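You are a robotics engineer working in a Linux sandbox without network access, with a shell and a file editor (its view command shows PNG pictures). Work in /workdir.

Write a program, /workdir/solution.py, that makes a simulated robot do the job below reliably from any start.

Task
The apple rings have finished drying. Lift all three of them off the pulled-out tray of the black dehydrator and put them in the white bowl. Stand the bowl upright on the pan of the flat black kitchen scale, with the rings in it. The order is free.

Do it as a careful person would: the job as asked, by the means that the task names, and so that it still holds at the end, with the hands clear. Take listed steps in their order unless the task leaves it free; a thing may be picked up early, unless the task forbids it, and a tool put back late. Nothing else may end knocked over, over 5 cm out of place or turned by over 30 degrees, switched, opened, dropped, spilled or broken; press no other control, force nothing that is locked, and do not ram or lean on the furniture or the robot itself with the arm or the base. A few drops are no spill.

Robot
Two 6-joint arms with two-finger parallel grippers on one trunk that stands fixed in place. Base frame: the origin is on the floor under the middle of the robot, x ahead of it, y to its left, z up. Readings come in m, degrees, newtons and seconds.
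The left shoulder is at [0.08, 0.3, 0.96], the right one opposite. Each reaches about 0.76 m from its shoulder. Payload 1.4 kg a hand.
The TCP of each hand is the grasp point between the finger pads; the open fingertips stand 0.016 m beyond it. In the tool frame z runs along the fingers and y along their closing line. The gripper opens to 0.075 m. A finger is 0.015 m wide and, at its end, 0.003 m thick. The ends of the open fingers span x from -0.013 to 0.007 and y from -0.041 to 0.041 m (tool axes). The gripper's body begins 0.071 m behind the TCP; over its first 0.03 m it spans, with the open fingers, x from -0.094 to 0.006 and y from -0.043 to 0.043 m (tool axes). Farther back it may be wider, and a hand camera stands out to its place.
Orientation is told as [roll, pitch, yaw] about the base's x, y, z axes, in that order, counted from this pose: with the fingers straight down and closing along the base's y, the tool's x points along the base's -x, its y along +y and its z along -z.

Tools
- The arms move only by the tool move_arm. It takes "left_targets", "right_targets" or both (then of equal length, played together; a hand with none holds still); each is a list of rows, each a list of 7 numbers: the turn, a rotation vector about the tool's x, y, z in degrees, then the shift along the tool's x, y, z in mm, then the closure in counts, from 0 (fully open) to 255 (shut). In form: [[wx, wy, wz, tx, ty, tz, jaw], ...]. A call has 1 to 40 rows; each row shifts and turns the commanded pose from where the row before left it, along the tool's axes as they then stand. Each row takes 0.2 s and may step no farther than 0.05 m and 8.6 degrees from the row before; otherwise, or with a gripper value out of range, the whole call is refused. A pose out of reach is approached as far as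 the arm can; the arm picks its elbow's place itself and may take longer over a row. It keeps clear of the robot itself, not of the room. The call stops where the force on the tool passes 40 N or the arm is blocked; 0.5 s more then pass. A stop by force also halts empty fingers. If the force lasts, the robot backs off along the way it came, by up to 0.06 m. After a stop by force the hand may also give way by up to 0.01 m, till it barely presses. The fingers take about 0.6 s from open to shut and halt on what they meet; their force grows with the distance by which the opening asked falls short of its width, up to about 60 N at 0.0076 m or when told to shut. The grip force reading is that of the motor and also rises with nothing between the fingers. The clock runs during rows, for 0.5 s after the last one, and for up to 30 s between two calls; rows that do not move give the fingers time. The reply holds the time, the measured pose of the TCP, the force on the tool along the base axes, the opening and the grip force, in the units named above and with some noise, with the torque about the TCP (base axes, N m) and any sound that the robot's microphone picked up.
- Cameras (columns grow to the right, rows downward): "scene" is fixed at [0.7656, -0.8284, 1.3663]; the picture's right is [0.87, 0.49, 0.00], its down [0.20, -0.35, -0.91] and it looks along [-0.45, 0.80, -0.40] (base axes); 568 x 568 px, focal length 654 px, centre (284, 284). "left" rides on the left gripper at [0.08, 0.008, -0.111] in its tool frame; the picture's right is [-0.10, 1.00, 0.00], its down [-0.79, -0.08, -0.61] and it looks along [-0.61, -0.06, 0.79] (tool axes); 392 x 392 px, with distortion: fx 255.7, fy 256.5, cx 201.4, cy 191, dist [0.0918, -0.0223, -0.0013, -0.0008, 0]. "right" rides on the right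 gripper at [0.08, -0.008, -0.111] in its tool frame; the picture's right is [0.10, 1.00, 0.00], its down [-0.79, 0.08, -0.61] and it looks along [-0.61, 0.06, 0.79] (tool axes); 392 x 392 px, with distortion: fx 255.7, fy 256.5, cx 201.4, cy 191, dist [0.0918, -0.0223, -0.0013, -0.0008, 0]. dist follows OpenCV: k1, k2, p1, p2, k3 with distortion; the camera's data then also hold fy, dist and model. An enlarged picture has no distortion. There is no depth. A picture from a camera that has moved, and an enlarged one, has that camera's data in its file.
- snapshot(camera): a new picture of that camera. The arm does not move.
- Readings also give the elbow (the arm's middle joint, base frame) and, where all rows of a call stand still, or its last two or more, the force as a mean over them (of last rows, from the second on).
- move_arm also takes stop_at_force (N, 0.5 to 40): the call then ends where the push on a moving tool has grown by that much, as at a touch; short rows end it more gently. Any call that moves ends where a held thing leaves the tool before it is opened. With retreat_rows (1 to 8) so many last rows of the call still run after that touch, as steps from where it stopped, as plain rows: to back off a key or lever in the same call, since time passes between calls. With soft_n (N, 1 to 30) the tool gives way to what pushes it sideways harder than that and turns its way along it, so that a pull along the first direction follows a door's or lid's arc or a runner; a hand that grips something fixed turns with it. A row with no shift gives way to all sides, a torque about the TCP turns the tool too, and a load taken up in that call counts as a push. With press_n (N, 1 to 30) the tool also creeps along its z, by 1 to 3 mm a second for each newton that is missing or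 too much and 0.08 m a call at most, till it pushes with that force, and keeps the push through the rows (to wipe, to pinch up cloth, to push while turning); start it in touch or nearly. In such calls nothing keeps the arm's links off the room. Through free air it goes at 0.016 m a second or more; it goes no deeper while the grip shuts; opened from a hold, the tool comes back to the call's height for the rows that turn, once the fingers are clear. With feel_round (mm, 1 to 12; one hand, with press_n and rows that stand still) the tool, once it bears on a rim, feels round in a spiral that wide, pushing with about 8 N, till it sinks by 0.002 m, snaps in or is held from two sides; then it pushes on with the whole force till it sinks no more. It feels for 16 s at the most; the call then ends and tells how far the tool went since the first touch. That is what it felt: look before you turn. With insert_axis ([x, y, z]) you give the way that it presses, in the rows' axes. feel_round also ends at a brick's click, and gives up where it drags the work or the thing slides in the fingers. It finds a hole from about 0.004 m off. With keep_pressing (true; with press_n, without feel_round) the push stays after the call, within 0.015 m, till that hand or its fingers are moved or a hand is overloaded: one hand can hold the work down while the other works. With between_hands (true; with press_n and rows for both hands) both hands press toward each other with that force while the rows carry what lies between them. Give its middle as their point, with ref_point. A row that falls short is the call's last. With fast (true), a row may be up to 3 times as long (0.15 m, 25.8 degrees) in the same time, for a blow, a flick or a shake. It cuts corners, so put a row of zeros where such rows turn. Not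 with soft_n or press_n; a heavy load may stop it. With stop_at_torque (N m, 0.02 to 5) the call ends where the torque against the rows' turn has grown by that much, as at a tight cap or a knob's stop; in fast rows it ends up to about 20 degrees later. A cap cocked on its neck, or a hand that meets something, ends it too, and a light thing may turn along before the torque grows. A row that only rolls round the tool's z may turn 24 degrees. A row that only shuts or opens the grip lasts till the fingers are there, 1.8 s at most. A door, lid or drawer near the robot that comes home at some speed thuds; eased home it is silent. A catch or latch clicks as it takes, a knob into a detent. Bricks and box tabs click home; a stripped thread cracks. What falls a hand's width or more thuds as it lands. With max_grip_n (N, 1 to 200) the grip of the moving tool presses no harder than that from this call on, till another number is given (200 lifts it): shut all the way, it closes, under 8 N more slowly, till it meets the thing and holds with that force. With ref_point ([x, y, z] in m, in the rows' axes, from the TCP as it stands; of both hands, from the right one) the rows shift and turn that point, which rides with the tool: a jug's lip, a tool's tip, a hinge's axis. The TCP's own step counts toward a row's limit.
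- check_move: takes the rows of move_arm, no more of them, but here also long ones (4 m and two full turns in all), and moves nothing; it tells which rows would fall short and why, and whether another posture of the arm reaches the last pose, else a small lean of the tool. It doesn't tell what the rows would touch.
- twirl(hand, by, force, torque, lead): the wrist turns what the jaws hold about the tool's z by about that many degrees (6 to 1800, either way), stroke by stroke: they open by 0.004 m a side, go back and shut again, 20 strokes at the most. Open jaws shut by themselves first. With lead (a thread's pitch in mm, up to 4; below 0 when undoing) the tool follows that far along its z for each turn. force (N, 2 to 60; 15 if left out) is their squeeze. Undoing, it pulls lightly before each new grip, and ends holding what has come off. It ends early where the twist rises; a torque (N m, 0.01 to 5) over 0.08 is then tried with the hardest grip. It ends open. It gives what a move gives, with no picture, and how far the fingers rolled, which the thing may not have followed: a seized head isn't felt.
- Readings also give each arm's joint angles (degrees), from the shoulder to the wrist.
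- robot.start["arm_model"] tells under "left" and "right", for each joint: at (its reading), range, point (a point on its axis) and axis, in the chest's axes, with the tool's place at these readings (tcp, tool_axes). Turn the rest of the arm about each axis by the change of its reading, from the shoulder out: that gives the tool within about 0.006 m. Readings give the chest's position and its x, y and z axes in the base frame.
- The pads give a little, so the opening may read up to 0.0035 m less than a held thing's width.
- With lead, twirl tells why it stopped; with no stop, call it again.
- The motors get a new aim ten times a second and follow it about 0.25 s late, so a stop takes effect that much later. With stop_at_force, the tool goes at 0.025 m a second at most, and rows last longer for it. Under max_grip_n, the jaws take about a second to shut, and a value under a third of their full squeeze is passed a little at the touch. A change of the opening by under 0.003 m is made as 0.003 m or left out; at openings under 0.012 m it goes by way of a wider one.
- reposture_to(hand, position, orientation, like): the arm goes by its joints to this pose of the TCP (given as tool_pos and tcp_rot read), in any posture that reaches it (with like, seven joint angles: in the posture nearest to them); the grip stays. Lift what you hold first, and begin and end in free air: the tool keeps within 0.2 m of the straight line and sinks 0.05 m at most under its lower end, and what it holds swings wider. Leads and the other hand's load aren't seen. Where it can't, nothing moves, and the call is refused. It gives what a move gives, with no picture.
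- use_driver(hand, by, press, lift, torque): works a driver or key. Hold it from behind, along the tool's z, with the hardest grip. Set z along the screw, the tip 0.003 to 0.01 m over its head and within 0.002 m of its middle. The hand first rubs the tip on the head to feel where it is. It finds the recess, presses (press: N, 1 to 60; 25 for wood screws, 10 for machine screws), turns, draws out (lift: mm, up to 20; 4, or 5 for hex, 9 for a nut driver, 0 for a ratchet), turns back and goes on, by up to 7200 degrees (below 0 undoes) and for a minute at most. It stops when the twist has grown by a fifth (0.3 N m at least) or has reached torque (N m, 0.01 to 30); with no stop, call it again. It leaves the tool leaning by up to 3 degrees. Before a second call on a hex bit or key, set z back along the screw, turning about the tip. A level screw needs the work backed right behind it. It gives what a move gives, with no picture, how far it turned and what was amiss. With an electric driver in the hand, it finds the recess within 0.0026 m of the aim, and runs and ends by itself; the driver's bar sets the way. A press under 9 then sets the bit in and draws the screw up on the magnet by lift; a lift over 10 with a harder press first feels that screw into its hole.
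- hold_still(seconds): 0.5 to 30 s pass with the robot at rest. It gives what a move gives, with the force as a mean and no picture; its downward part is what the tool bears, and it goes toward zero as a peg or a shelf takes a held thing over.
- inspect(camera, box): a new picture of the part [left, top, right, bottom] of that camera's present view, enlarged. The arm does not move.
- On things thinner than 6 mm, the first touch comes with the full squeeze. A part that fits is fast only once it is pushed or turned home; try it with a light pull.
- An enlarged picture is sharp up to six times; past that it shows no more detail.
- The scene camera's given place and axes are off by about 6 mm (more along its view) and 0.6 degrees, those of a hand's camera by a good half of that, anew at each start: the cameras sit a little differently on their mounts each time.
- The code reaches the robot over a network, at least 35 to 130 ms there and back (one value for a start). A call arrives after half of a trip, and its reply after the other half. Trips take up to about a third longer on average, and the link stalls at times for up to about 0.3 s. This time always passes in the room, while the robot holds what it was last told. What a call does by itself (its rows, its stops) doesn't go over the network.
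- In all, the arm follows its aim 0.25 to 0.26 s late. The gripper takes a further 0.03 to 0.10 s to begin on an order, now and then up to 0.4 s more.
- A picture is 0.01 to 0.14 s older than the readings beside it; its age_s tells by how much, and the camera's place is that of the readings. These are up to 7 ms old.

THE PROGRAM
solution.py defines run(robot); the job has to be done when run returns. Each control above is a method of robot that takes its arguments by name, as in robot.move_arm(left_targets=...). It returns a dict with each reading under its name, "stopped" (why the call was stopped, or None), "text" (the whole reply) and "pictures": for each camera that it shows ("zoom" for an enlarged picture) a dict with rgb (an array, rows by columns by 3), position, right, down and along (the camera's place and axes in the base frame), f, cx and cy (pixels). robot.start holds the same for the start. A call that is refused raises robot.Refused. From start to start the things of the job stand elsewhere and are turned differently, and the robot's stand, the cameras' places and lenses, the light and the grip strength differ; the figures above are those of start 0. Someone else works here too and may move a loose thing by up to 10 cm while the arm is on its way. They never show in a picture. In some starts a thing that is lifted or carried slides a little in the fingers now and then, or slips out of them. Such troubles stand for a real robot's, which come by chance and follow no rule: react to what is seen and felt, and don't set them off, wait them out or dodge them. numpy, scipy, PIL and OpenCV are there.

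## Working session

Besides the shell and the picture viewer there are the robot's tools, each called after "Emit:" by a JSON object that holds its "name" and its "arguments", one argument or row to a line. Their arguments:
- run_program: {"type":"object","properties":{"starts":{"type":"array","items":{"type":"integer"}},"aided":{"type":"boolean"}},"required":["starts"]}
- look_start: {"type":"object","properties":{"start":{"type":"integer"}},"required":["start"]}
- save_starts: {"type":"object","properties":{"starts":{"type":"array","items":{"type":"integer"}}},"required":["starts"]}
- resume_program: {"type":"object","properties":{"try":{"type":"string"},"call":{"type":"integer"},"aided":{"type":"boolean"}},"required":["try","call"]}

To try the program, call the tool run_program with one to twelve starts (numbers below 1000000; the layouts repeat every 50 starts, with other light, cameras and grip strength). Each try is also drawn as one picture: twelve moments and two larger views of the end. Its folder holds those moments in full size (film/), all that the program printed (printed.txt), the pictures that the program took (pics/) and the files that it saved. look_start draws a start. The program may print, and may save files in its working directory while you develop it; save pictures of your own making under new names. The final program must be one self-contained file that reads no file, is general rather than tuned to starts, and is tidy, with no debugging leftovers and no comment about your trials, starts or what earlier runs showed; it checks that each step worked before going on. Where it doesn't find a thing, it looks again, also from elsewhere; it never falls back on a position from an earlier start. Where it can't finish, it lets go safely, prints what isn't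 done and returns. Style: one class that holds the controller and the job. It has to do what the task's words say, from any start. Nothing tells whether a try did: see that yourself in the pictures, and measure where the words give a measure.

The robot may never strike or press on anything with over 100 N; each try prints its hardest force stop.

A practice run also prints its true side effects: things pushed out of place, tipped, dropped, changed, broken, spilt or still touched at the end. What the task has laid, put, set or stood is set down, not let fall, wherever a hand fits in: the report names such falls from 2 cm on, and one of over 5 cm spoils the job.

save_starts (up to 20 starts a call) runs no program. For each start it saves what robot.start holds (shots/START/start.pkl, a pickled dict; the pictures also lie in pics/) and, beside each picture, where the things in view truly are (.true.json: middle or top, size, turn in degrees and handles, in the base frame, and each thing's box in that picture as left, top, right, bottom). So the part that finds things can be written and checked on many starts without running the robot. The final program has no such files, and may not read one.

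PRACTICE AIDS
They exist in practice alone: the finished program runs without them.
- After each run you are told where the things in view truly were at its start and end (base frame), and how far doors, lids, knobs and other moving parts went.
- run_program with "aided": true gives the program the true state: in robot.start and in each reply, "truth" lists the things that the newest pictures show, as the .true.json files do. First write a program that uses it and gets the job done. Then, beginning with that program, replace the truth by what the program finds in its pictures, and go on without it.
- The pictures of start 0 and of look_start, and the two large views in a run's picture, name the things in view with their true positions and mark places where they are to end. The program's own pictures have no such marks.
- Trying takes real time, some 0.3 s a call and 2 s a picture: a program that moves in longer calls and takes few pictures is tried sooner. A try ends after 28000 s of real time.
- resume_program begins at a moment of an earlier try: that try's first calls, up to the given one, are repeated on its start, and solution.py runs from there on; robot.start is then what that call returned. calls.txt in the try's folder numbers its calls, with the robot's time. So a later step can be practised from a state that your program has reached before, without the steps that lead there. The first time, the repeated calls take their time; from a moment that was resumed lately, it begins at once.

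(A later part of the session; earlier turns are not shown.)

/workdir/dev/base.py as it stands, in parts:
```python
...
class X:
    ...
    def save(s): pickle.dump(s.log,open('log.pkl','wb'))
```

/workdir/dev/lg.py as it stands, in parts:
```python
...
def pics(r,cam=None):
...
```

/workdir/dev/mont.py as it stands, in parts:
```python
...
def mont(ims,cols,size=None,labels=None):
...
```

```bash
cd /workdir && ls -la . dev runs && cat dev/p_head.py dev/p_init0.py dev/p_see.py
```

```text
.:
total 36
drwxr-xr-x  7 agent agent 4096 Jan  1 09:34 .
drwxr-xr-x 22 root  root  4096 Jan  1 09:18 ..
drwxr-xr-x  2 agent agent 4096 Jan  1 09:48 dev
drwxr-xr-x  2 agent agent 4096 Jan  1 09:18 pics
drwxr-xr-x 11 agent agent 4096 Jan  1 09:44 runs
drwxr-xr-x 42 agent agent 4096 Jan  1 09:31 shots
-rw-r--r--  1 agent agent 4641 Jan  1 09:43 solution.py
drwxr-xr-x  3 agent agent 4096 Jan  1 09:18 start0

dev:
total 9560
drwxr-xr-x 2 agent agent    4096 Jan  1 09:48 .
drwxr-xr-x 7 agent agent    4096 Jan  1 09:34 ..
-rw-r--r-- 1 agent agent 1113346 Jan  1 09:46 a.png
-rw-r--r-- 1 agent agent    2650 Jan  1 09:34 base.py
-rw-r--r-- 1 agent agent     992 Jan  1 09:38 cam.py
-rw-r--r-- 1 agent agent    1473 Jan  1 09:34 e1.py
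-rw-r--r-- 1 agent agent    1899 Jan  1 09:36 e2.py
-rw-r--r-- 1 agent agent    1991 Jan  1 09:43 e3.py
-rw-r--r-- 1 agent agent     609 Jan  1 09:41 jt.py
-rw-r--r-- 1 agent agent    2330 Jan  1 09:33 kin.py
-rw-r--r-- 1 agent agent     459 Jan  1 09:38 lg.py
-rw-r--r-- 1 agent agent 4194050 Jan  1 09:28 m0.png
-rw-r--r-- 1 agent agent 4354388 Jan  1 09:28 m1.png
-rw-r--r-- 1 agent agent    3083 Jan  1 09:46 meas.py
-rw-r--r-- 1 agent agent     879 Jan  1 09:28 mont.py
-rw-r--r-- 1 agent agent    2001 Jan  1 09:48 p_head.py
-rw-r--r-- 1 agent agent     805 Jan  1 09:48 p_init0.py
-rw-r--r-- 1 agent agent   17032 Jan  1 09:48 p_see.py
-rw-r--r-- 1 agent agent    3419 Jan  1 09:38 ringfit0.py
-rw-r--r-- 1 agent agent    2482 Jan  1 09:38 ringfit1.py
-rw-r--r-- 1 agent agent    2911 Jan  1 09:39 ringfit2.py
-rw-r--r-- 1 agent agent   19838 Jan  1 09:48 see.py
-rw-r--r-- 1 agent agent     927 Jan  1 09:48 t_scene.py
-rw-r--r-- 1 agent agent    3238 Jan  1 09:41 tipfit.py
-rw-r--r-- 1 agent agent     832 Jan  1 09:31 truth.py

runs:
total 44
drwxr-xr-x 11 agent agent 4096 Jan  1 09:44 .
drwxr-xr-x  7 agent agent 4096 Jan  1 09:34 ..
drwxr-xr-x  4 agent agent 4096 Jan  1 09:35 003_start1
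drwxr-xr-x  4 agent agent 4096 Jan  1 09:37 004_start0
drwxr-xr-x  4 agent agent 4096 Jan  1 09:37 004_start10
drwxr-xr-x  4 agent agent 4096 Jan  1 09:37 004_start12
drwxr-xr-x  4 agent agent 4096 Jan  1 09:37 004_start13
drwxr-xr-x  4 agent agent 4096 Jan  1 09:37 004_start19
drwxr-xr-x  4 agent agent 4096 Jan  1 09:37 004_start3
drwxr-xr-x  4 agent agent 4096 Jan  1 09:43 005_start12
drwxr-xr-x  4 agent agent 4096 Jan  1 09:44 006_start12
"""Puts the dried apple rings into the bowl and stands the bowl on the kitchen scale.

Things are found by fitting their outlines to the edges in a picture.  The arms'
readings are some degrees and millimetres off, so every grip and every set-down is
steered by that hand's own camera, which is first calibrated on the fingertips.
Lengths are in metres, angles in degrees, places in the base frame.
"""
from types import SimpleNamespace

import cv2
import numpy as np
from scipy.spatial.transform import Rotation

HANDS = ("left", "right")
UP = np.array([0.0, 0.0, 1.0])
FINGERS_DOWN = np.diag([-1.0, 1.0, -1.0])

# The workplace: rough heights to search at, and the stretch of counter in front of the robot.
COUNTER_Z = 0.91
WORK_ZONE = np.array([[0.28, -0.70], [0.85, 0.60]])

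# The things.  A ring's place is the middle of its upper face, the bowl's the middle
# of its foot, the scale's the middle of its top, the tray's its near right corner.
RING_COUNT = 3
RING_RADIUS = 0.032
RING_THICKNESS = 0.006
BOWL_RADIUS = 0.0748
BOWL_WALL = 0.004
BOWL_RIM_Z = 0.067
BOWL_SPHERE_Z = 0.072
BOWL_FOOT_RADIUS = 0.034
SCALE_HALF = np.array([0.110, 0.085])
SCALE_CORNER_RADIUS = 0.022
SCALE_HEIGHT = 0.018
SCALE_DISPLAY = np.array([[-0.100, -0.030], [-0.0756, -0.030], [-0.0756, 0.030], [-0.100, 0.030]])
PAN_OFFSET = 0.018

# The gripper, in tool axes.  Finger points are measured from the finger's inner face.
FULL_OPENING = 0.075
FINGERTIP = np.array([0.004, 0.0, 0.016])
FINGER_OUTLINE = np.array([[0.006, 0.0067, -0.008], [0.005, 0.0036, 0.0145], [0.0053, 0.0023, 0.016],
                           [0.0053, 0.0, 0.016], [-0.0055, -0.001, 0.010], [-0.0142, -0.001, -0.001]])
FINGER_HULL = np.array([[0.007, 0.0, 0.016], [0.007, 0.004, 0.016], [-0.007, 0.0, 0.016], [-0.02, 0.0, 0.0],
                        [-0.09, 0.0, -0.05], [-0.09, 0.02, -0.06], [0.007, 0.0, -0.06], [0.007, 0.026, -0.058]])
BODY_HULL = np.array([[x, y, z] for x in (-0.094, 0.007) for y in (-0.065, 0.065) for z in (-0.1, -0.05)])
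class Job:
    def __init__(self, robot):
        self.robot = robot
        self.reading = robot.start
        self.models = self._models()
        self.arms = {}
        for hand in HANDS:
            pic = robot.start["pictures"][hand]
            tcp = np.array(self.reading[hand+"_tool_pos"]); tool = Rotation.from_euler("xyz", self.reading[hand+"_tcp_rot"], degrees=True).as_matrix() @ FINGERS_DOWN
            axes = Rotation.from_matrix(np.column_stack([pic[k] for k in ("right", "down", "along")])).as_matrix()
            given = tool.T @ (pic["position"] - tcp)
            self.arms[hand] = SimpleNamespace(camera_axes=tool.T @ axes, camera_given=given, camera_place=given)
    def _lean(self, hand, tcp): return np.eye(3)
    def _opening(self, hand): return self.reading[hand+"_grip_width"]
    # ------------------------------------------------------------------ pictures

    def _snapshot(self, camera):
        return self._view(camera, self.robot.snapshot(camera=camera)["pictures"][camera])

    def _view(self, camera, picture):
        """A picture with its camera's pose; a hand's camera is corrected and its gripper masked."""
        axes = Rotation.from_matrix(np.column_stack([picture[k] for k in ("right", "down", "along")])).as_matrix()
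        view = SimpleNamespace(
            camera=camera, rgb=np.asarray(picture["rgb"], np.float32), edges={},
            axes=axes, origin=np.array(picture["position"], float),
            focal=np.array([picture["f"], picture.get("fy", picture["f"])]),
            centre=np.array([picture["cx"], picture["cy"]]), dist=np.array(picture.get("dist", np.zeros(5))))
        view.free = np.ones(view.rgb.shape[:2], np.uint8)
        if camera in HANDS:
            arm = self.arms[camera]
            read = axes @ arm.camera_axes.T
            view.tcp = view.origin - read @ arm.camera_given
            view.tool = self._lean(camera, view.tcp) @ read
            view.axes = view.tool @ arm.camera_axes
            view.origin = view.tcp + view.tool @ arm.camera_place
            finger = FINGER_HULL + [0.0, self._opening(camera) / 2, 0.0]
            for hull in (finger, finger * [1, -1, 1], BODY_HULL):
                self._mask(view, view.tcp + hull @ view.tool.T)
        return view

    def _mask(self, view, points):
        """Marks what the convex body through these points covers as hidden."""
        hull = cv2.convexHull(np.round(self._project(view, points)).astype(np.int32))
        cv2.fillConvexPoly(view.free, hull, 0)
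        cv2.polylines(view.free, [hull], True, 0, 5)

    @staticmethod
    def _project(view, points):
        local = (points - view.origin) @ view.axes
        depth = np.maximum(local[..., 2], 0.005)
        x, y = local[..., 0] / depth, local[..., 1] / depth
        k1, k2, p1, p2, k3 = view.dist
        r2 = np.minimum(x * x + y * y, 2.0)
        gain = 1 + r2 * (k1 + r2 * (k2 + r2 * k3) ) + 2 * p1 * y + 2 * p2 * x
        return np.stack([x * gain + p2 * r2, y * gain + p1 * r2], -1) * view.focal + view.centre

    @staticmethod
    def _lookup(image, pixels):
        """The image's values at these pixels, zero outside it."""
        col, row = np.round(pixels[..., 0]).astype(int), np.round(pixels[..., 1]).astype(int)
        inside = (col >= 2) & (row >= 2) & (col < image.shape[1] - 2) & (row < image.shape[0] - 2)
        values = image[np.where(inside, row, 0), np.where(inside, col, 0)]
        return values * inside.reshape(inside.shape + (1,) * (image.ndim - 2))

    @staticmethod
    def _edges(view, mix):
        """One mix of the colour channels, and the distance to its nearest edge for each of 16 directions."""
        if mix not in view.edges:
            image = cv2.GaussianBlur(np.maximum(view.rgb @ np.float32(mix), 0), (0, 0), 0.7)
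            soft = cv2.GaussianBlur(np.sqrt(image + 10), (0, 0), 0.8) * 100
            gx, gy = cv2.Sobel(soft, cv2.CV_32F, 1, 0), cv2.Sobel(soft, cv2.CV_32F, 0, 1)
            found = cv2.Canny(gx.astype(np.int16), gy.astype(np.int16), 35, 70, L2gradient=True) > 0
            angle = np.arctan2(gy, gx)
            maps = [cv2.distanceTransform(np.uint8(~(found & (np.cos(angle - k * np.pi / 8) > 0.93))), cv2.DIST_L2, 3)
                    for k in range(16)]
            view.edges[mix] = image, np.array(maps + [np.minimum(maps[k], maps[k - 8]) for k in range(16)])
        return view.edges[mix]

    # ------------------------------------------------------------------ outlines
    # An outline takes poses (rows of x, y, z, two slopes of the thing's axis, further
    # values) and gives short segments, anticlockwise from above, and for each whether the
    # inside is lighter (1), darker (-1) or either (0), and whether it can be seen.

    @staticmethod
    def _frames(poses, yaw=0.0):
        axis = np.column_stack([poses[:, 3:5], np.ones(len(poses))])
        axis /= np.linalg.norm(axis, axis=1, keepdims=True)
        yaw = np.broadcast_to(yaw, len(poses))
        side = np.cross(axis, np.column_stack([np.cos(yaw), np.sin(yaw), 0 * yaw]))
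        side /= np.linalg.norm(side, axis=1, keepdims=True)
        return np.stack([np.cross(side, axis), side, axis], 1)

    @staticmethod
    def _circle(count):
        turn = np.linspace(0, 2 * np.pi, count + 1)
        return turn, np.column_stack([np.cos(turn), np.sin(turn), 0 * turn])

    @staticmethod
    def _polyline(corners, counts):
        pieces = [np.linspace(a, b, n, endpoint=False) for a, b, n in zip(corners, corners[1:], counts)]
        return np.vstack(pieces + [corners[-1]])

    def _ring_outline(self, view, poses, detail):
        turn, circle = self._circle(20 * detail)
        radius = RING_RADIUS + poses[:, 5:6] * np.cos(5 * turn) + poses[:, 6:7] * np.sin(5 * turn)
        points = poses[:, None, :3] + (radius[..., None] * circle) @ self._frames(poses)
        return points[:, :-1], points[:, 1:], np.ones(len(turn) - 1), True

    def _bowl_outline(self, view, poses, detail):
        frames = self._frames(poses)
        axis = frames[:, 2]
        rim = poses[:, None, :3] + (self._circle(24 * detail)[1] * BOWL_RADIUS + UP * BOWL_RIM_Z) @ frames
        middle = poses[:, :3] + axis * BOWL_SPHERE_Z
        sight = view.origin - middle
        ratio = np.minimum(BOWL_RADIUS / np.linalg.norm(sight, axis=1), 0.99)[:, None, None]
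        sight /= np.linalg.norm(sight, axis=1, keepdims=True)
        side = np.cross(axis, sight)
        side /= np.linalg.norm(side, axis=1, keepdims=True)
        turn = np.linspace(-1.5, 1.5, 12 * detail + 1)[:, None]
        round_it = np.sin(turn) * side[:, None] - np.cos(turn) * np.cross(sight, side)[:, None]
        wall = middle[:, None] + BOWL_RADIUS * (ratio * sight[:, None] + np.sqrt(1 - ratio ** 2) * round_it)
        height = ((wall[:, 1:] + wall[:, :-1]) / 2 - poses[:, None, :3]) @ axis[..., None]
        shown = np.hstack([np.ones((len(poses), 24 * detail), bool), abs(height[..., 0] - 0.037) < 0.025])
        sign = np.r_[np.ones(24 * detail), np.zeros(12 * detail)]
        return np.hstack([rim[:, :-1], wall[:, :-1]]), np.hstack([rim[:, 1:], wall[:, 1:]]), sign, shown

    def _scale_outline(self, view, poses, detail):
        corners = [np.r_[(SCALE_HALF - SCALE_CORNER_RADIUS) * [np.sign(np.cos(a)), np.sign(np.sin(a))], 0.0]
                   + SCALE_CORNER_RADIUS * np.array([np.cos(a + b), np.sin(a + b), 0.0])
                   for a in np.radians([45, 135, 225, 315]) for b in np.radians([-45, -15, 15, 45])]
        body = self._polyline(corners + corners[:1], [1, 1, 1, 4 * detail, 1, 1, 1, 3 * detail] * 2)
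        display = self._polyline(np.c_[SCALE_DISPLAY[[0, 1, 2, 3, 0]], np.zeros(5)], [detail, 3 * detail] * 2)
        frames = self._frames(poses, poses[:, 5])
        first, last = (poses[:, None, :3] + np.vstack([body[part], display[part]]) @ frames
                       for part in (slice(None, -1), slice(1, None)))
        sign = np.r_[-np.ones(len(body) - 1), np.ones(len(display) - 1)]
        facing = (np.cross(last - first, UP) * (view.origin - first)).sum(-1) > 0
        flank = 0.005 * (facing & (sign < 0))[..., None] * UP
        return first - flank, last - flank, sign, True

    def _tray_outline(self, view, poses, detail):
        edge = self._polyline(np.array([[0, 0.13, 0], [0, 0, 0], [0.13, 0, 0]]), [10 * detail] * 2)
        points = poses[:, None, :3] + edge @ self._frames(poses, poses[:, 5])
        return points[:, :-1], points[:, 1:], -np.ones(len(edge) - 1), True

    def _finger_outline(self, view, poses, detail):
        finger = self._polyline(FINGER_OUTLINE + [0.0, FULL_OPENING / 2, 0.0], [14, 1, 2, 5, 6])
        other = finger[::-1] * [1, -1, 1]
        first, last = (view.tcp + (np.vstack([finger[part], other[part]]) + poses[:, None]) @ view.tool.T
                       for part in (slice(None, -1), slice(1, None)))
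        return first, last, -np.ones(first.shape[1]), True

    def _segments(self, view, model, poses, detail):
        """An outline in the picture: its points, their inward normals, signs and visibility."""
        first, last, sign, shown = model.outline(view, poses, detail)
        first, last = self._project(view, first), self._project(view, last)
        along = last - first
        normals = np.stack([along[..., 1], -along[..., 0]], -1)
        normals /= np.linalg.norm(normals, axis=-1, keepdims=True) + 1e-9
        pixels = (first + last) / 2
        return pixels, normals, sign, shown & (self._lookup(view.free, pixels) > 0)

    def _match(self, view, model, poses, slack, detail=1):
        """For each pose: how well each outline point lies on an edge (0 to 1), and whether it is in sight."""
        distances = self._edges(view, model.mix)[1]
        pixels, normals, sign, shown = self._segments(view, model, poses, detail)
        direction = np.round(np.arctan2(normals[..., 1], normals[..., 0]) * 8 / np.pi).astype(int)
        layer = (direction + 8 * (sign < 0)) % 16 + 16 * (sign == 0)
        col, row = (np.where(shown, np.round(pixels[..., k]), 0).astype(int) for k in (0, 1))
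        return np.maximum(1 - (distances[layer, row, col] / slack) ** 2, 0) * shown, shown

    def _fit(self, view, model, pose, spread, reaches=(7, 5, 3, 2, 2)):
        """Draws an outline onto the edges near it; spread says how far each value may stray."""
        image = self._edges(view, model.mix)[0]
        spread = np.asarray(spread, float)
        offset = np.zeros(len(spread))
        for reach in reaches:
            poses = pose + (offset + np.vstack([0 * offset, 0.001 * np.eye(len(spread))])) * spread
            pixels, normals, sign, shown = self._segments(view, model, poses, 3)
            pixels, normals, sign = pixels[:, shown[0]], normals[0, shown[0]], sign[shown[0], None]
            if len(sign) < 12:
                break
            steps = np.arange(-reach - 0.5, reach + 0.6, 0.25)
            probes = np.float32(pixels[0][:, None] + normals[:, None] * steps[:, None])
            profile = cv2.remap(image, probes, None, cv2.INTER_LINEAR, borderMode=cv2.BORDER_REPLICATE)
            slope, steps = profile[:, 4:] - profile[:, :-4], steps[2:-2]
            slope = np.where(sign == 0, abs(slope), slope * sign)
            best = (slope * np.exp(-0.25 * (steps / reach) ** 2)).argmax(1)
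            strength = np.clip(slope[np.arange(len(best)), best] / 6, 0, 1) * (best > 0) * (best < len(steps) - 1)
            jacobian = ((pixels[1:] - pixels[0]) * normals).sum(-1).T / 0.001
            change = np.zeros(len(spread))
            for _ in range(5):
                weight = strength / (1 + ((steps[best] - jacobian @ change) * 4 / reach) ** 2) ** 1.5
                change = np.linalg.solve(jacobian.T * weight @ jacobian + np.eye(len(spread)),
                                         jacobian.T * weight @ steps[best] - offset)
            offset += change
        pose = pose + offset * spread
        hits, shown = self._match(view, model, pose[None], 2.5, 3)
        return SimpleNamespace(pose=pose, place=pose[:3], axis=self._frames(pose[None])[0, 2] if len(pose) > 3 else UP,
                               hits=hits[0], shown=shown[0], support=hits.sum() / max(shown.sum(), 1))

    def _find(self, view, model, height, height_span=0.035, near=None, within=0.15):
        """All things of one kind that the view shows at about this height, the best first."""
        size = view.free.shape[0]
        cols, rows = np.meshgrid(*[np.arange(-model.grid * 8, size + model.grid * 8, model.grid)] * 2)
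        rays = np.c_[(np.c_[cols.ravel(), rows.ravel()] - view.centre) / view.focal, np.ones(cols.size)] @ view.axes.T
        rays = rays[rays[:, 2] < -0.05]
        heights = height + np.linspace(-1, 1, model.layers if view.camera in HANDS else 2) * height_span
        places = np.vstack([view.origin + rays * (z - view.origin[2]) / rays[:, 2:] for z in heights])
        keep = ((places[:, :2] > WORK_ZONE[0]) & (places[:, :2] < WORK_ZONE[1])).all(1)
        if near is not None:
            keep &= np.linalg.norm(places[:, :2] - near[:2], axis=1) < within
        if not keep.any():
            return []
        poses = np.vstack([np.c_[places[keep], np.tile([0.0, 0.0, *rest], (keep.sum(), 1))] for rest in model.rests])
        scores = []
        for chunk in np.array_split(poses, len(poses) // 4000 + 1):
            hits, shown = self._match(view, model, chunk, 1.1 * model.grid)
            scores.append(hits.sum(1) / np.maximum(shown.sum(1), 0.7 * shown.shape[1]))
        scores = np.concatenate(scores)
        fits = []
        while len(fits) < model.tries and scores.max() > 0.35:
            pose = poses[scores.argmax()]
            scores[np.linalg.norm(poses[:, :2] - pose[:2], axis=1) < model.apart] = 0
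            fits.append(self._fit(view, model, pose, model.spread))
        found = []
        for fit in sorted(fits, key=lambda f: -f.hits.sum() / max(f.shown.sum(), 0.7 * len(f.shown))):
            fresh = all(np.linalg.norm(fit.place - other.place) > model.apart for other in found)
            if fresh and abs(fit.place[2] - height) < height_span + 0.02 and model.check(view, fit):
                found.append(fit)
        return found

    def _colours(self, view, points):
        pixels = self._project(view, points)
        return self._lookup(view.rgb, pixels)[self._lookup(view.free, pixels) > 0]

    def _is_ring(self, view, fit):
        """A pale face with red skin along the side that is turned to the camera."""
        circle = self._circle(36)[1] @ self._frames(fit.pose[None])[0]
        sight = (view.origin - fit.place) * [1, 1, 0]
        near_side = circle[circle @ sight > 0.4 * np.linalg.norm(sight)]
        skin = self._colours(view, fit.place + near_side * RING_RADIUS - fit.axis * 0.0035)
        face = self._colours(view, fit.place + circle * 0.021)
        if fit.support < 0.6 or fit.shown.mean() < 0.55 or len(skin) < 4 or len(face) < 12:
            return False
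        red = skin[:, 0] > 1.35 * skin[:, 1:].max(1) + 4
        return red.mean() > 0.4 and np.median(face[:, 1] / (face[:, 0] + 1)) > 0.75

    def _is_bowl(self, view, fit):
        inside = self._colours(view, fit.place + fit.axis * BOWL_RIM_Z + self._circle(24)[1] * 0.055)
        if fit.support < 0.55 or fit.shown.mean() < 0.4 or len(inside) < 6 or fit.axis[2] < 0.96:
            return False
        red, green, blue = np.median(inside, 0)
        return green > 70 and blue > 0.55 * red

    @staticmethod
    def _is_scale(view, fit):
        """Both the body's outline and the display's, which makes up the last 24 points."""
        display = fit.hits[-24:].sum() / max(fit.shown[-24:].sum(), 12)
        return fit.support > 0.55 and display > 0.6 and fit.shown.mean() > 0.4

    @staticmethod
    def _is_tray(view, fit):
        """Both of the edges that meet in the corner."""
        return min(half.sum() for half in np.split(fit.hits, 2)) > 8 and fit.support > 0.65

    def _models(self):
        grey = (0.3, 0.4, 0.3)
        pose = [0.02, 0.02, 0.02, 0.07, 0.07]
        return SimpleNamespace(
            ring=SimpleNamespace(outline=self._ring_outline, check=self._is_ring, mix=(0.0, 1.3, -0.6), grid=4,
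                                 layers=7, rests=[(0.0, 0.0)], spread=pose + [0.001, 0.001], tries=8, apart=0.02),
            bowl=SimpleNamespace(outline=self._bowl_outline, check=self._is_bowl, mix=grey, grid=5,
                                 layers=7, rests=[()], spread=pose, tries=6, apart=0.012),
            scale=SimpleNamespace(outline=self._scale_outline, check=self._is_scale, mix=grey, grid=9, layers=3,
                                  rests=np.radians(np.arange(0, 360, 8.0))[:, None], spread=pose + [0.1],
                                  tries=6, apart=0.012),
            tray=SimpleNamespace(outline=self._tray_outline, check=self._is_tray, mix=grey, grid=4, layers=1,
                                 rests=np.radians(np.arange(-12, 13, 4.0))[:, None],
                                 spread=[0.02, 0.02, 1e-4, 1e-4, 1e-4, 0.1], tries=4, apart=0.015),
            fingers=SimpleNamespace(outline=self._finger_outline, mix=(1.0, 0.0, 0.0)))

    def _calibrate(self, hand, picture):
        """Finds where the camera truly sits on the open gripper; tells whether the fingertips were clear."""
        view = self._view(hand, picture)
        view.free[:] = 1
        steps = np.arange(-0.01, 0.0101, 0.00125)
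        shifts = np.stack(np.meshgrid(steps, steps, steps), -1).reshape(-1, 3)
        shift = shifts[self._match(view, self.models.fingers, shifts, 3.0)[0].sum(1).argmax()]
        fit = self._fit(view, self.models.fingers, shift, [0.01] * 3, (3, 2, 2))
        if min(half.mean() for half in np.split(fit.hits, 2)) < 0.6:
            return False
        self.arms[hand].camera_place = self.arms[hand].camera_place - fit.place
        return True
```

```bash
cd /workdir && cat dev/kin.py dev/base.py dev/lg.py dev/t_scene.py dev/truth.py dev/mont.py dev/cam.py dev/e3.py
```

```text
import numpy as np,pickle
from scipy.spatial.transform import Rotation as Rot
from scipy.optimize import least_squares
DOWN=np.diag([-1.,1.,-1.])
def rpy2R(r): return Rot.from_euler('xyz',r,degrees=True).as_matrix()@DOWN
def R2rpy(R): return Rot.from_matrix(R@DOWN).as_euler('xyz',degrees=True)
class Arm:
    def __init__(s,start,hand):
        m=start['arm_model'][hand]; s.c=np.array(start['chest position'])
        s.at=np.array(m['at']);s.rng=np.array(m['range']);s.pt=np.array(m['point'])+s.c;s.ax=np.array(m['axis'])
        s.tcp=np.array(m['tcp'])+s.c; s.R=np.array(m['tool_axes']).T
        s.idx=[i for i in range(7) if np.linalg.norm(s.ax[i])>.5]
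    def fk(s,q,frames=False):
        R=np.eye(3);t=np.zeros(3);F=[]
        for i in s.idx:
            a=s.ax[i]/np.linalg.norm(s.ax[i])
            F.append((R@s.pt[i]+t,R@a))
            Ri=Rot.from_rotvec(a*np.radians(q[i]-s.at[i])).as_matrix()
            t=t+R@(s.pt[i]-Ri@s.pt[i]);R=R@Ri
        if frames: return R@s.tcp+t,R@s.R,F
        return R@s.tcp+t,R@s.R
    def ik(s,p,R,q0=None):
        q0=np.array(s.at if q0 is None else q0,float)
        lo=s.rng[s.idx,0];hi=s.rng[s.idx,1]
        def f(x):
            q=np.zeros(7);q[s.idx]=x;pp,RR=s.fk(q)
            return np.r_[(pp-p)*1000,Rot.from_matrix(RR@R.T).as_rotvec()*57.3*3]
        r=least_squares(f,np.clip(q0[s.idx],lo+.1,hi-.1),bounds=(lo,hi))
        q=np.zeros(7);q[s.idx]=r.x
        return q,np.linalg.norm(r.fun)
def toolR(az,tilt,roll=0):
    return (Rot.from_euler('z',az,degrees=True)*Rot.from_euler('y',-tilt,degrees=True)).as_matrix()@DOWN@Rot.from_euler('z',roll,degrees=True).as_matrix()
if __name__=='__main__':
    st=pickle.load(open('/workdir/shots/0/start.pkl','rb'))
    A=Arm(st,'left')
    print(A.fk(A.at)[1].round(3), rpy2R(st['left_tcp_rot']).round(3))
    for z in (0.93,0.945,0.97,1.0,1.03,1.06,1.1):
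      out=[]
      for tilt in (0,10,20,30,35,40,45,50,55,60):
        rs=np.arange(0.2,0.8,0.01);ok=[];q=None
        for r in rs:
            q,e=A.ik(np.array([0.06+r,0.3,z]),toolR(0,tilt),q)
            if e<1: ok.append(r)
        out.append(f'{tilt}:{min(ok):.2f}-{max(ok):.2f}' if ok else f'{tilt}:none')
      print(z,' '.join(out))
    for r,t in ((.5,30),(.55,35),(.6,45),(.45,40)):
        print(r,t,A.ik(np.array([0.06+r,0.3,.945]),toolR(0,t))[0].round(1))
import numpy as np,pickle
from scipy.spatial.transform import Rotation as Rot
DOWN=np.diag([-1.,1.,-1.])
def rpy2R(r): return Rot.from_euler('xyz',r,degrees=True).as_matrix()@DOWN
def R2rpy(R): return Rot.from_matrix(R@DOWN).as_euler('xyz',degrees=True)
def toolR(az,tilt,roll=0):
    return (Rot.from_euler('z',az,degrees=True)*Rot.from_euler('y',-tilt,degrees=True)).as_matrix()@DOWN@Rot.from_euler('z',roll,degrees=True).as_matrix()
BASE={'left':np.array([.06,.3]),'right':np.array([.06,-.3])}
def azim(h,p): 
    d=np.array(p[:2])-BASE[h]; return np.degrees(np.arctan2(d[1],d[0]))
np.set_printoptions(precision=4,suppress=True,linewidth=160)
class X:
    def __init__(s,robot):
        s.r=robot; s.last=robot.start; s.log=[('start',robot.start,None)]
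        s.cmd={h:s.meas(h) for h in BASE}; s.jaw={h:0 for h in BASE}; s.T={}
        s.up(robot.start)
    def up(s,rep):
        for t in rep.get('truth',[]) or []:
            if 'centre' in t: s.T.setdefault(t['name'],{})[round(t['centre'][1],1) if t['name']=='apple ring' else 0]=t
    def meas(s,h): return np.array(s.last[h+'_tool_pos']),rpy2R(s.last[h+'_tcp_rot'])
    def rec(s,tag,rep):
        s.log.append((tag,rep,{h:(s.cmd[h][0].copy(),s.cmd[h][1].copy()) for h in BASE})); s.up(rep)
        if 'left_tool_pos' in rep: s.last=rep
        return rep
    def rows(s,h,p,R,step=.04,ang=7,jaw=None,hold=0):
        p0,R0=s.cmd[h]; w=Rot.from_matrix(R0.T@R).as_rotvec()
        n=int(max(1,np.ceil(np.linalg.norm(p-p0)/step),np.ceil(np.degrees(np.linalg.norm(w))/ang)))
        if jaw is not None: s.jaw[h]=jaw
        out=[];Rc=R0
        for i in range(n):
            out.append([*np.degrees(w/n),*(Rc.T@(p-p0)/n*1000),s.jaw[h]]); Rc=Rc@Rot.from_rotvec(w/n).as_matrix()
        out+=[[0]*6+[s.jaw[h]]]*hold
        s.cmd[h]=(np.array(p),R)
        return [[float(v) for v in r[:6]]+[int(r[6])] for r in out]
    def go(s,h,p,R=None,step=.04,ang=7,jaw=None,hold=0,tag='',**kw):
        p=np.array(p,float); R=s.cmd[h][1] if R is None else R
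        rep=s.rec('go '+tag,s.r.move_arm(**{h+'_targets':s.rows(h,p,R,step,ang,jaw,hold)},**kw))
        pm,Rm=s.meas(h)
        print(len(s.log)-1,tag,h,'t',rep['time'],'cmd',p,'err',(pm-p)*1000,'rot',np.degrees(Rot.from_matrix(Rm@R.T).as_rotvec()).round(2),'F',rep[h+'_wrist_force'],'M',rep[h+'_wrist_torque'],'w',rep[h+'_grip_width'],rep[h+'_gripper_force'],rep['stopped'],list(rep.get('pictures',{})))
        return rep
    def snap(s,c): return s.rec('snap '+c,s.r.snapshot(camera=c))
    def zoom(s,c,box): return s.rec('zoom '+c,s.r.inspect(camera=c,box=[int(b) for b in box]))
    def save(s): pickle.dump(s.log,open('log.pkl','wb'))
import pickle,sys,numpy as np
sys.path.insert(0,'/workdir/dev')
from mont import mont
def load(r): return pickle.load(open(f'/workdir/runs/{r}/log.pkl','rb'))
def pics(r,cam=None):
    out=[];tag='';last={}
    for i,(t,rep,cmd) in enumerate(load(r)):
        if t.startswith('go'): tag=t[3:]
        last={**last,**rep}
        for c,p in rep.get('pictures',{}).items():
            if cam is None or c==cam: out.append((i,tag or t,c,p,last))
    return out
import sys,time; sys.path.insert(0,'/workdir/dev')
from lg import *; from see import *; from truth import truth
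np.set_printoptions(precision=0,suppress=True,linewidth=170)
for s in range(int(sys.argv[1]),int(sys.argv[2])):
    st=pickle.load(open(f'/workdir/shots/{s}/start.pkl','rb')); J=Job(SimpleNamespace(start=st)); T=truth(s)
    ok=[J._calibrate(h,st['pictures'][h]) for h in HANDS]
    o=f"{s} cal {ok} {(J.arms['left'].camera_place*1000-[80,7.6,-111]).round(1).tolist()}"
    v=J._view('scene',st['pictures']['scene'])
    for m,z,n in (('ring',.934,'apple ring'),('bowl',.91,'used dish'),('scale',.928,'kitchen scale')):
        t=time.time(); F=J._find(v,getattr(J.models,m),z,.008); C=np.array([t['centre'] for t in T if t['name']==n and 'centre' in t])
        o+=f' | {m} '+' '.join('%.0f(%.2f)'%(np.linalg.norm(C[:,:2]-f.place[:2],axis=1).min()*1000,f.support) for f in F)+' %.1fs'%(time.time()-t)
    print(o)
import json,pickle,glob,sys,os
def truth(s):
    T={}
    for c in ['scene','left','right']:
        for t in json.load(open(f'/workdir/shots/{s}/pics/000_{c}.true.json'))['things']:
            key=(t['name'],tuple(t.get('centre',t.get('top',[0]))))
            T[key]=t
    return list(T.values())
if __name__=='__main__':
  for s in sorted(int(x) for x in os.listdir('/workdir/shots')):
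    T=truth(s); d=pickle.load(open(f'/workdir/shots/{s}/start.pkl','rb'))
    g=lambda n:[t for t in T if t['name']==n]
    print(s,'r0',sorted([t['centre'] for t in g('apple ring')],key=lambda c:c[1])[0],len(g('apple ring')),'bowl',[(t.get('centre',t.get('top')),t.get('yaw')) for t in g('used dish')],'scale',[(t['centre'],t['yaw']) for t in g('kitchen scale')],'Lz',d['left_tool_pos'][2],'cam',d['pictures']['scene']['position'].round(2))
import sys,pickle,numpy as np
from PIL import Image,ImageDraw
def mont(ims,cols,size=None,labels=None):
    ims=[Image.fromarray(np.asarray(i)) if not isinstance(i,Image.Image) else i for i in ims]
    if size: ims=[i.resize((size,int(size*i.height/i.width)),Image.LANCZOS) for i in ims]
    w=max(i.width for i in ims);h=max(i.height for i in ims)
    rows=(len(ims)+cols-1)//cols
    M=Image.new('RGB',(w*cols,h*rows))
    for k,i in enumerate(ims):
        i=i.convert('RGB').copy()
        if labels: ImageDraw.Draw(i).text((3,3),str(labels[k]),fill=(255,0,255))
        M.paste(i,((k%cols)*w,(k//cols)*h))
    return M
if __name__=='__main__':
    cam=sys.argv[1]; ss=list(range(int(sys.argv[2]),int(sys.argv[3])))
    ims=[pickle.load(open(f'/workdir/shots/{s}/start.pkl','rb'))['pictures'][cam]['rgb'] for s in ss]
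    mont(ims,int(sys.argv[4]),None,ss).save(sys.argv[5])
import numpy as np,cv2
from scipy.spatial.transform import Rotation as Rot
np.set_printoptions(precision=3,suppress=True,linewidth=170)
class Cam:
    def __init__(s,p):
        s.rgb=p['rgb'];s.t=np.array(p['position'],float)
        R=np.array([p['right'],p['down'],p['along']],float).T; u,_,v=np.linalg.svd(R); s.R=u@v
        s.K=np.array([[p['f'],0,p['cx']],[0,p.get('fy',p['f']),p['cy']],[0,0,1.]]); s.d=np.array(p.get('dist',np.zeros(5)),float)
    def rays(s,px):
        n=cv2.undistortPoints(np.asarray(px,float).reshape(-1,1,2),s.K,s.d).reshape(-1,2)
        return np.c_[n,np.ones(len(n))]
    def proj(s,P,R=None,t=None):
        R=s.R if R is None else R; t=s.t if t is None else t
        Q=(np.asarray(P,float).reshape(-1,3)-t)@R
        return cv2.projectPoints(Q,np.zeros(3),np.zeros(3),s.K,s.d)[0].reshape(-1,2)
    def plane(s,px,z,R=None,t=None):
        R=s.R if R is None else R; t=s.t if t is None else t
        d=s.rays(px)@R.T; return t+d*((z-t[2])/d[:,2])[:,None]
def U(az): return np.array([np.cos(np.radians(az)),np.sin(np.radians(az)),0])
def run(robot):
    x=X(robot)
    try:
        bowl=np.array(x.T['used dish'][0]['centre']); sc=np.array(x.T['kitchen scale'][0]['centre'])
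        for h in BASE:
            p,R=x.cmd[h]; 
            if p[2]<1: r=x.go(h,[p[0],p[1],1.03],tag='up')
        def box(t,m=8):
            P=robot.start['pictures']['scene']; d=np.array(t['centre'])-P['position']; z=d@P['along']; c=[P['cx']+P['f']*(d@P['right'])/z,P['cy']+P['f']*(d@P['down'])/z]; s=max(t['size'])*.58*P['f']/z+m
            return [max(0,c[0]-s),max(0,c[1]-s),min(568,c[0]+s),min(568,c[1]+s)]
        x.snap('scene'); bb=box(x.T['used dish'][0]); sb=box(x.T['kitchen scale'][0])
        x.zoom('scene',bb); x.zoom('scene',sb)
        print(robot.check_move(right_targets=[[0,0,0,-300,0,0,0]])['text'])
        x.go('right',[.40,-.2,1.08],toolR(0,15),tag='top'); x.snap('right')
        az=azim('right',bowl); u=U(az); g=bowl-u*.071; g[2]=.966
        R=toolR(az,20,90); 
        x.go('right',g+R@[0,0,-.06],R,tag='pre',jaw=80); x.snap('right')
        x.go('right',g,R,step=.01,tag='in'); x.snap('right')
        x.go('right',g,R,jaw=255,hold=5,max_grip_n=30,tag='shut'); x.snap('right')
        x.go('right',g+[0,0,.035],R,step=.01,hold=3,tag='lift'); x.snap('right'); x.snap('scene');print(x.T['used dish'])
        x.zoom('scene',box(x.T['used dish'][0],30))
        pan=sc+[.018,0,0]; az=azim('right',pan); g2=pan-U(az)*.071; g2[2]=g[2]+.035
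        x.go('right',g2,toolR(az,20,90),step=.015,hold=3,tag='carry'); x.snap('right');print(x.T['used dish'])
        for i in range(5):
            g2[2]-=.005; x.go('right',g2,step=.005,hold=2,tag='down')
        x.snap('right');print(x.T['used dish'])
        x.go('right',g2,jaw=120,hold=3,tag='open')
        x.go('right',g2+x.cmd['right'][1]@[0,0,-.06],step=.015,tag='out'); x.snap('right')
        x.go('right',[.36,-.3,1.08],toolR(0,15),jaw=0,tag='top'); x.snap('right')
    finally: x.save()
```

View /workdir/start0/pics/000_scene.png

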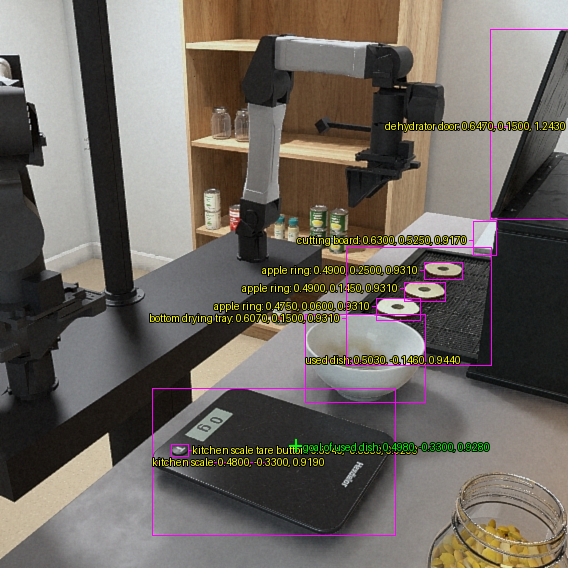

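```bash
cd /workdir/dev && cat > /tmp/m.py <<'E'
import sys; sys.path.insert(0,'/workdir/dev')
from lg import *
P=[p for p in pics('004_start0') if p[2] in('left','right')]
print([(p[0],p[1],p[2]) for p in P])
mont([p[3]['rgb'] for p in P],5,330,[f'{p[0]} {p[1]} {p[2]}' for p in P]).save('a.png')
E
python3 /tmp/m.py
```

```text
[(0, 'start', 'right'), (0, 'start', 'left'), (1, 'snap left', 'left'), (2, 'snap right', 'right'), (4, 'look', 'left'), (6, 'hi', 'left'), (8, 'hover', 'left'), (10, 'hi', 'left'), (12, 'hover', 'left'), (14, 'up', 'left'), (16, 'bowl1', 'left'), (18, 'bowl2', 'left'), (21, 'lookb', 'right'), (23, 'lookb2', 'right'), (25, 'corner', 'right'), (27, 'scale', 'right'), (29, 'scale2', 'right')]
```

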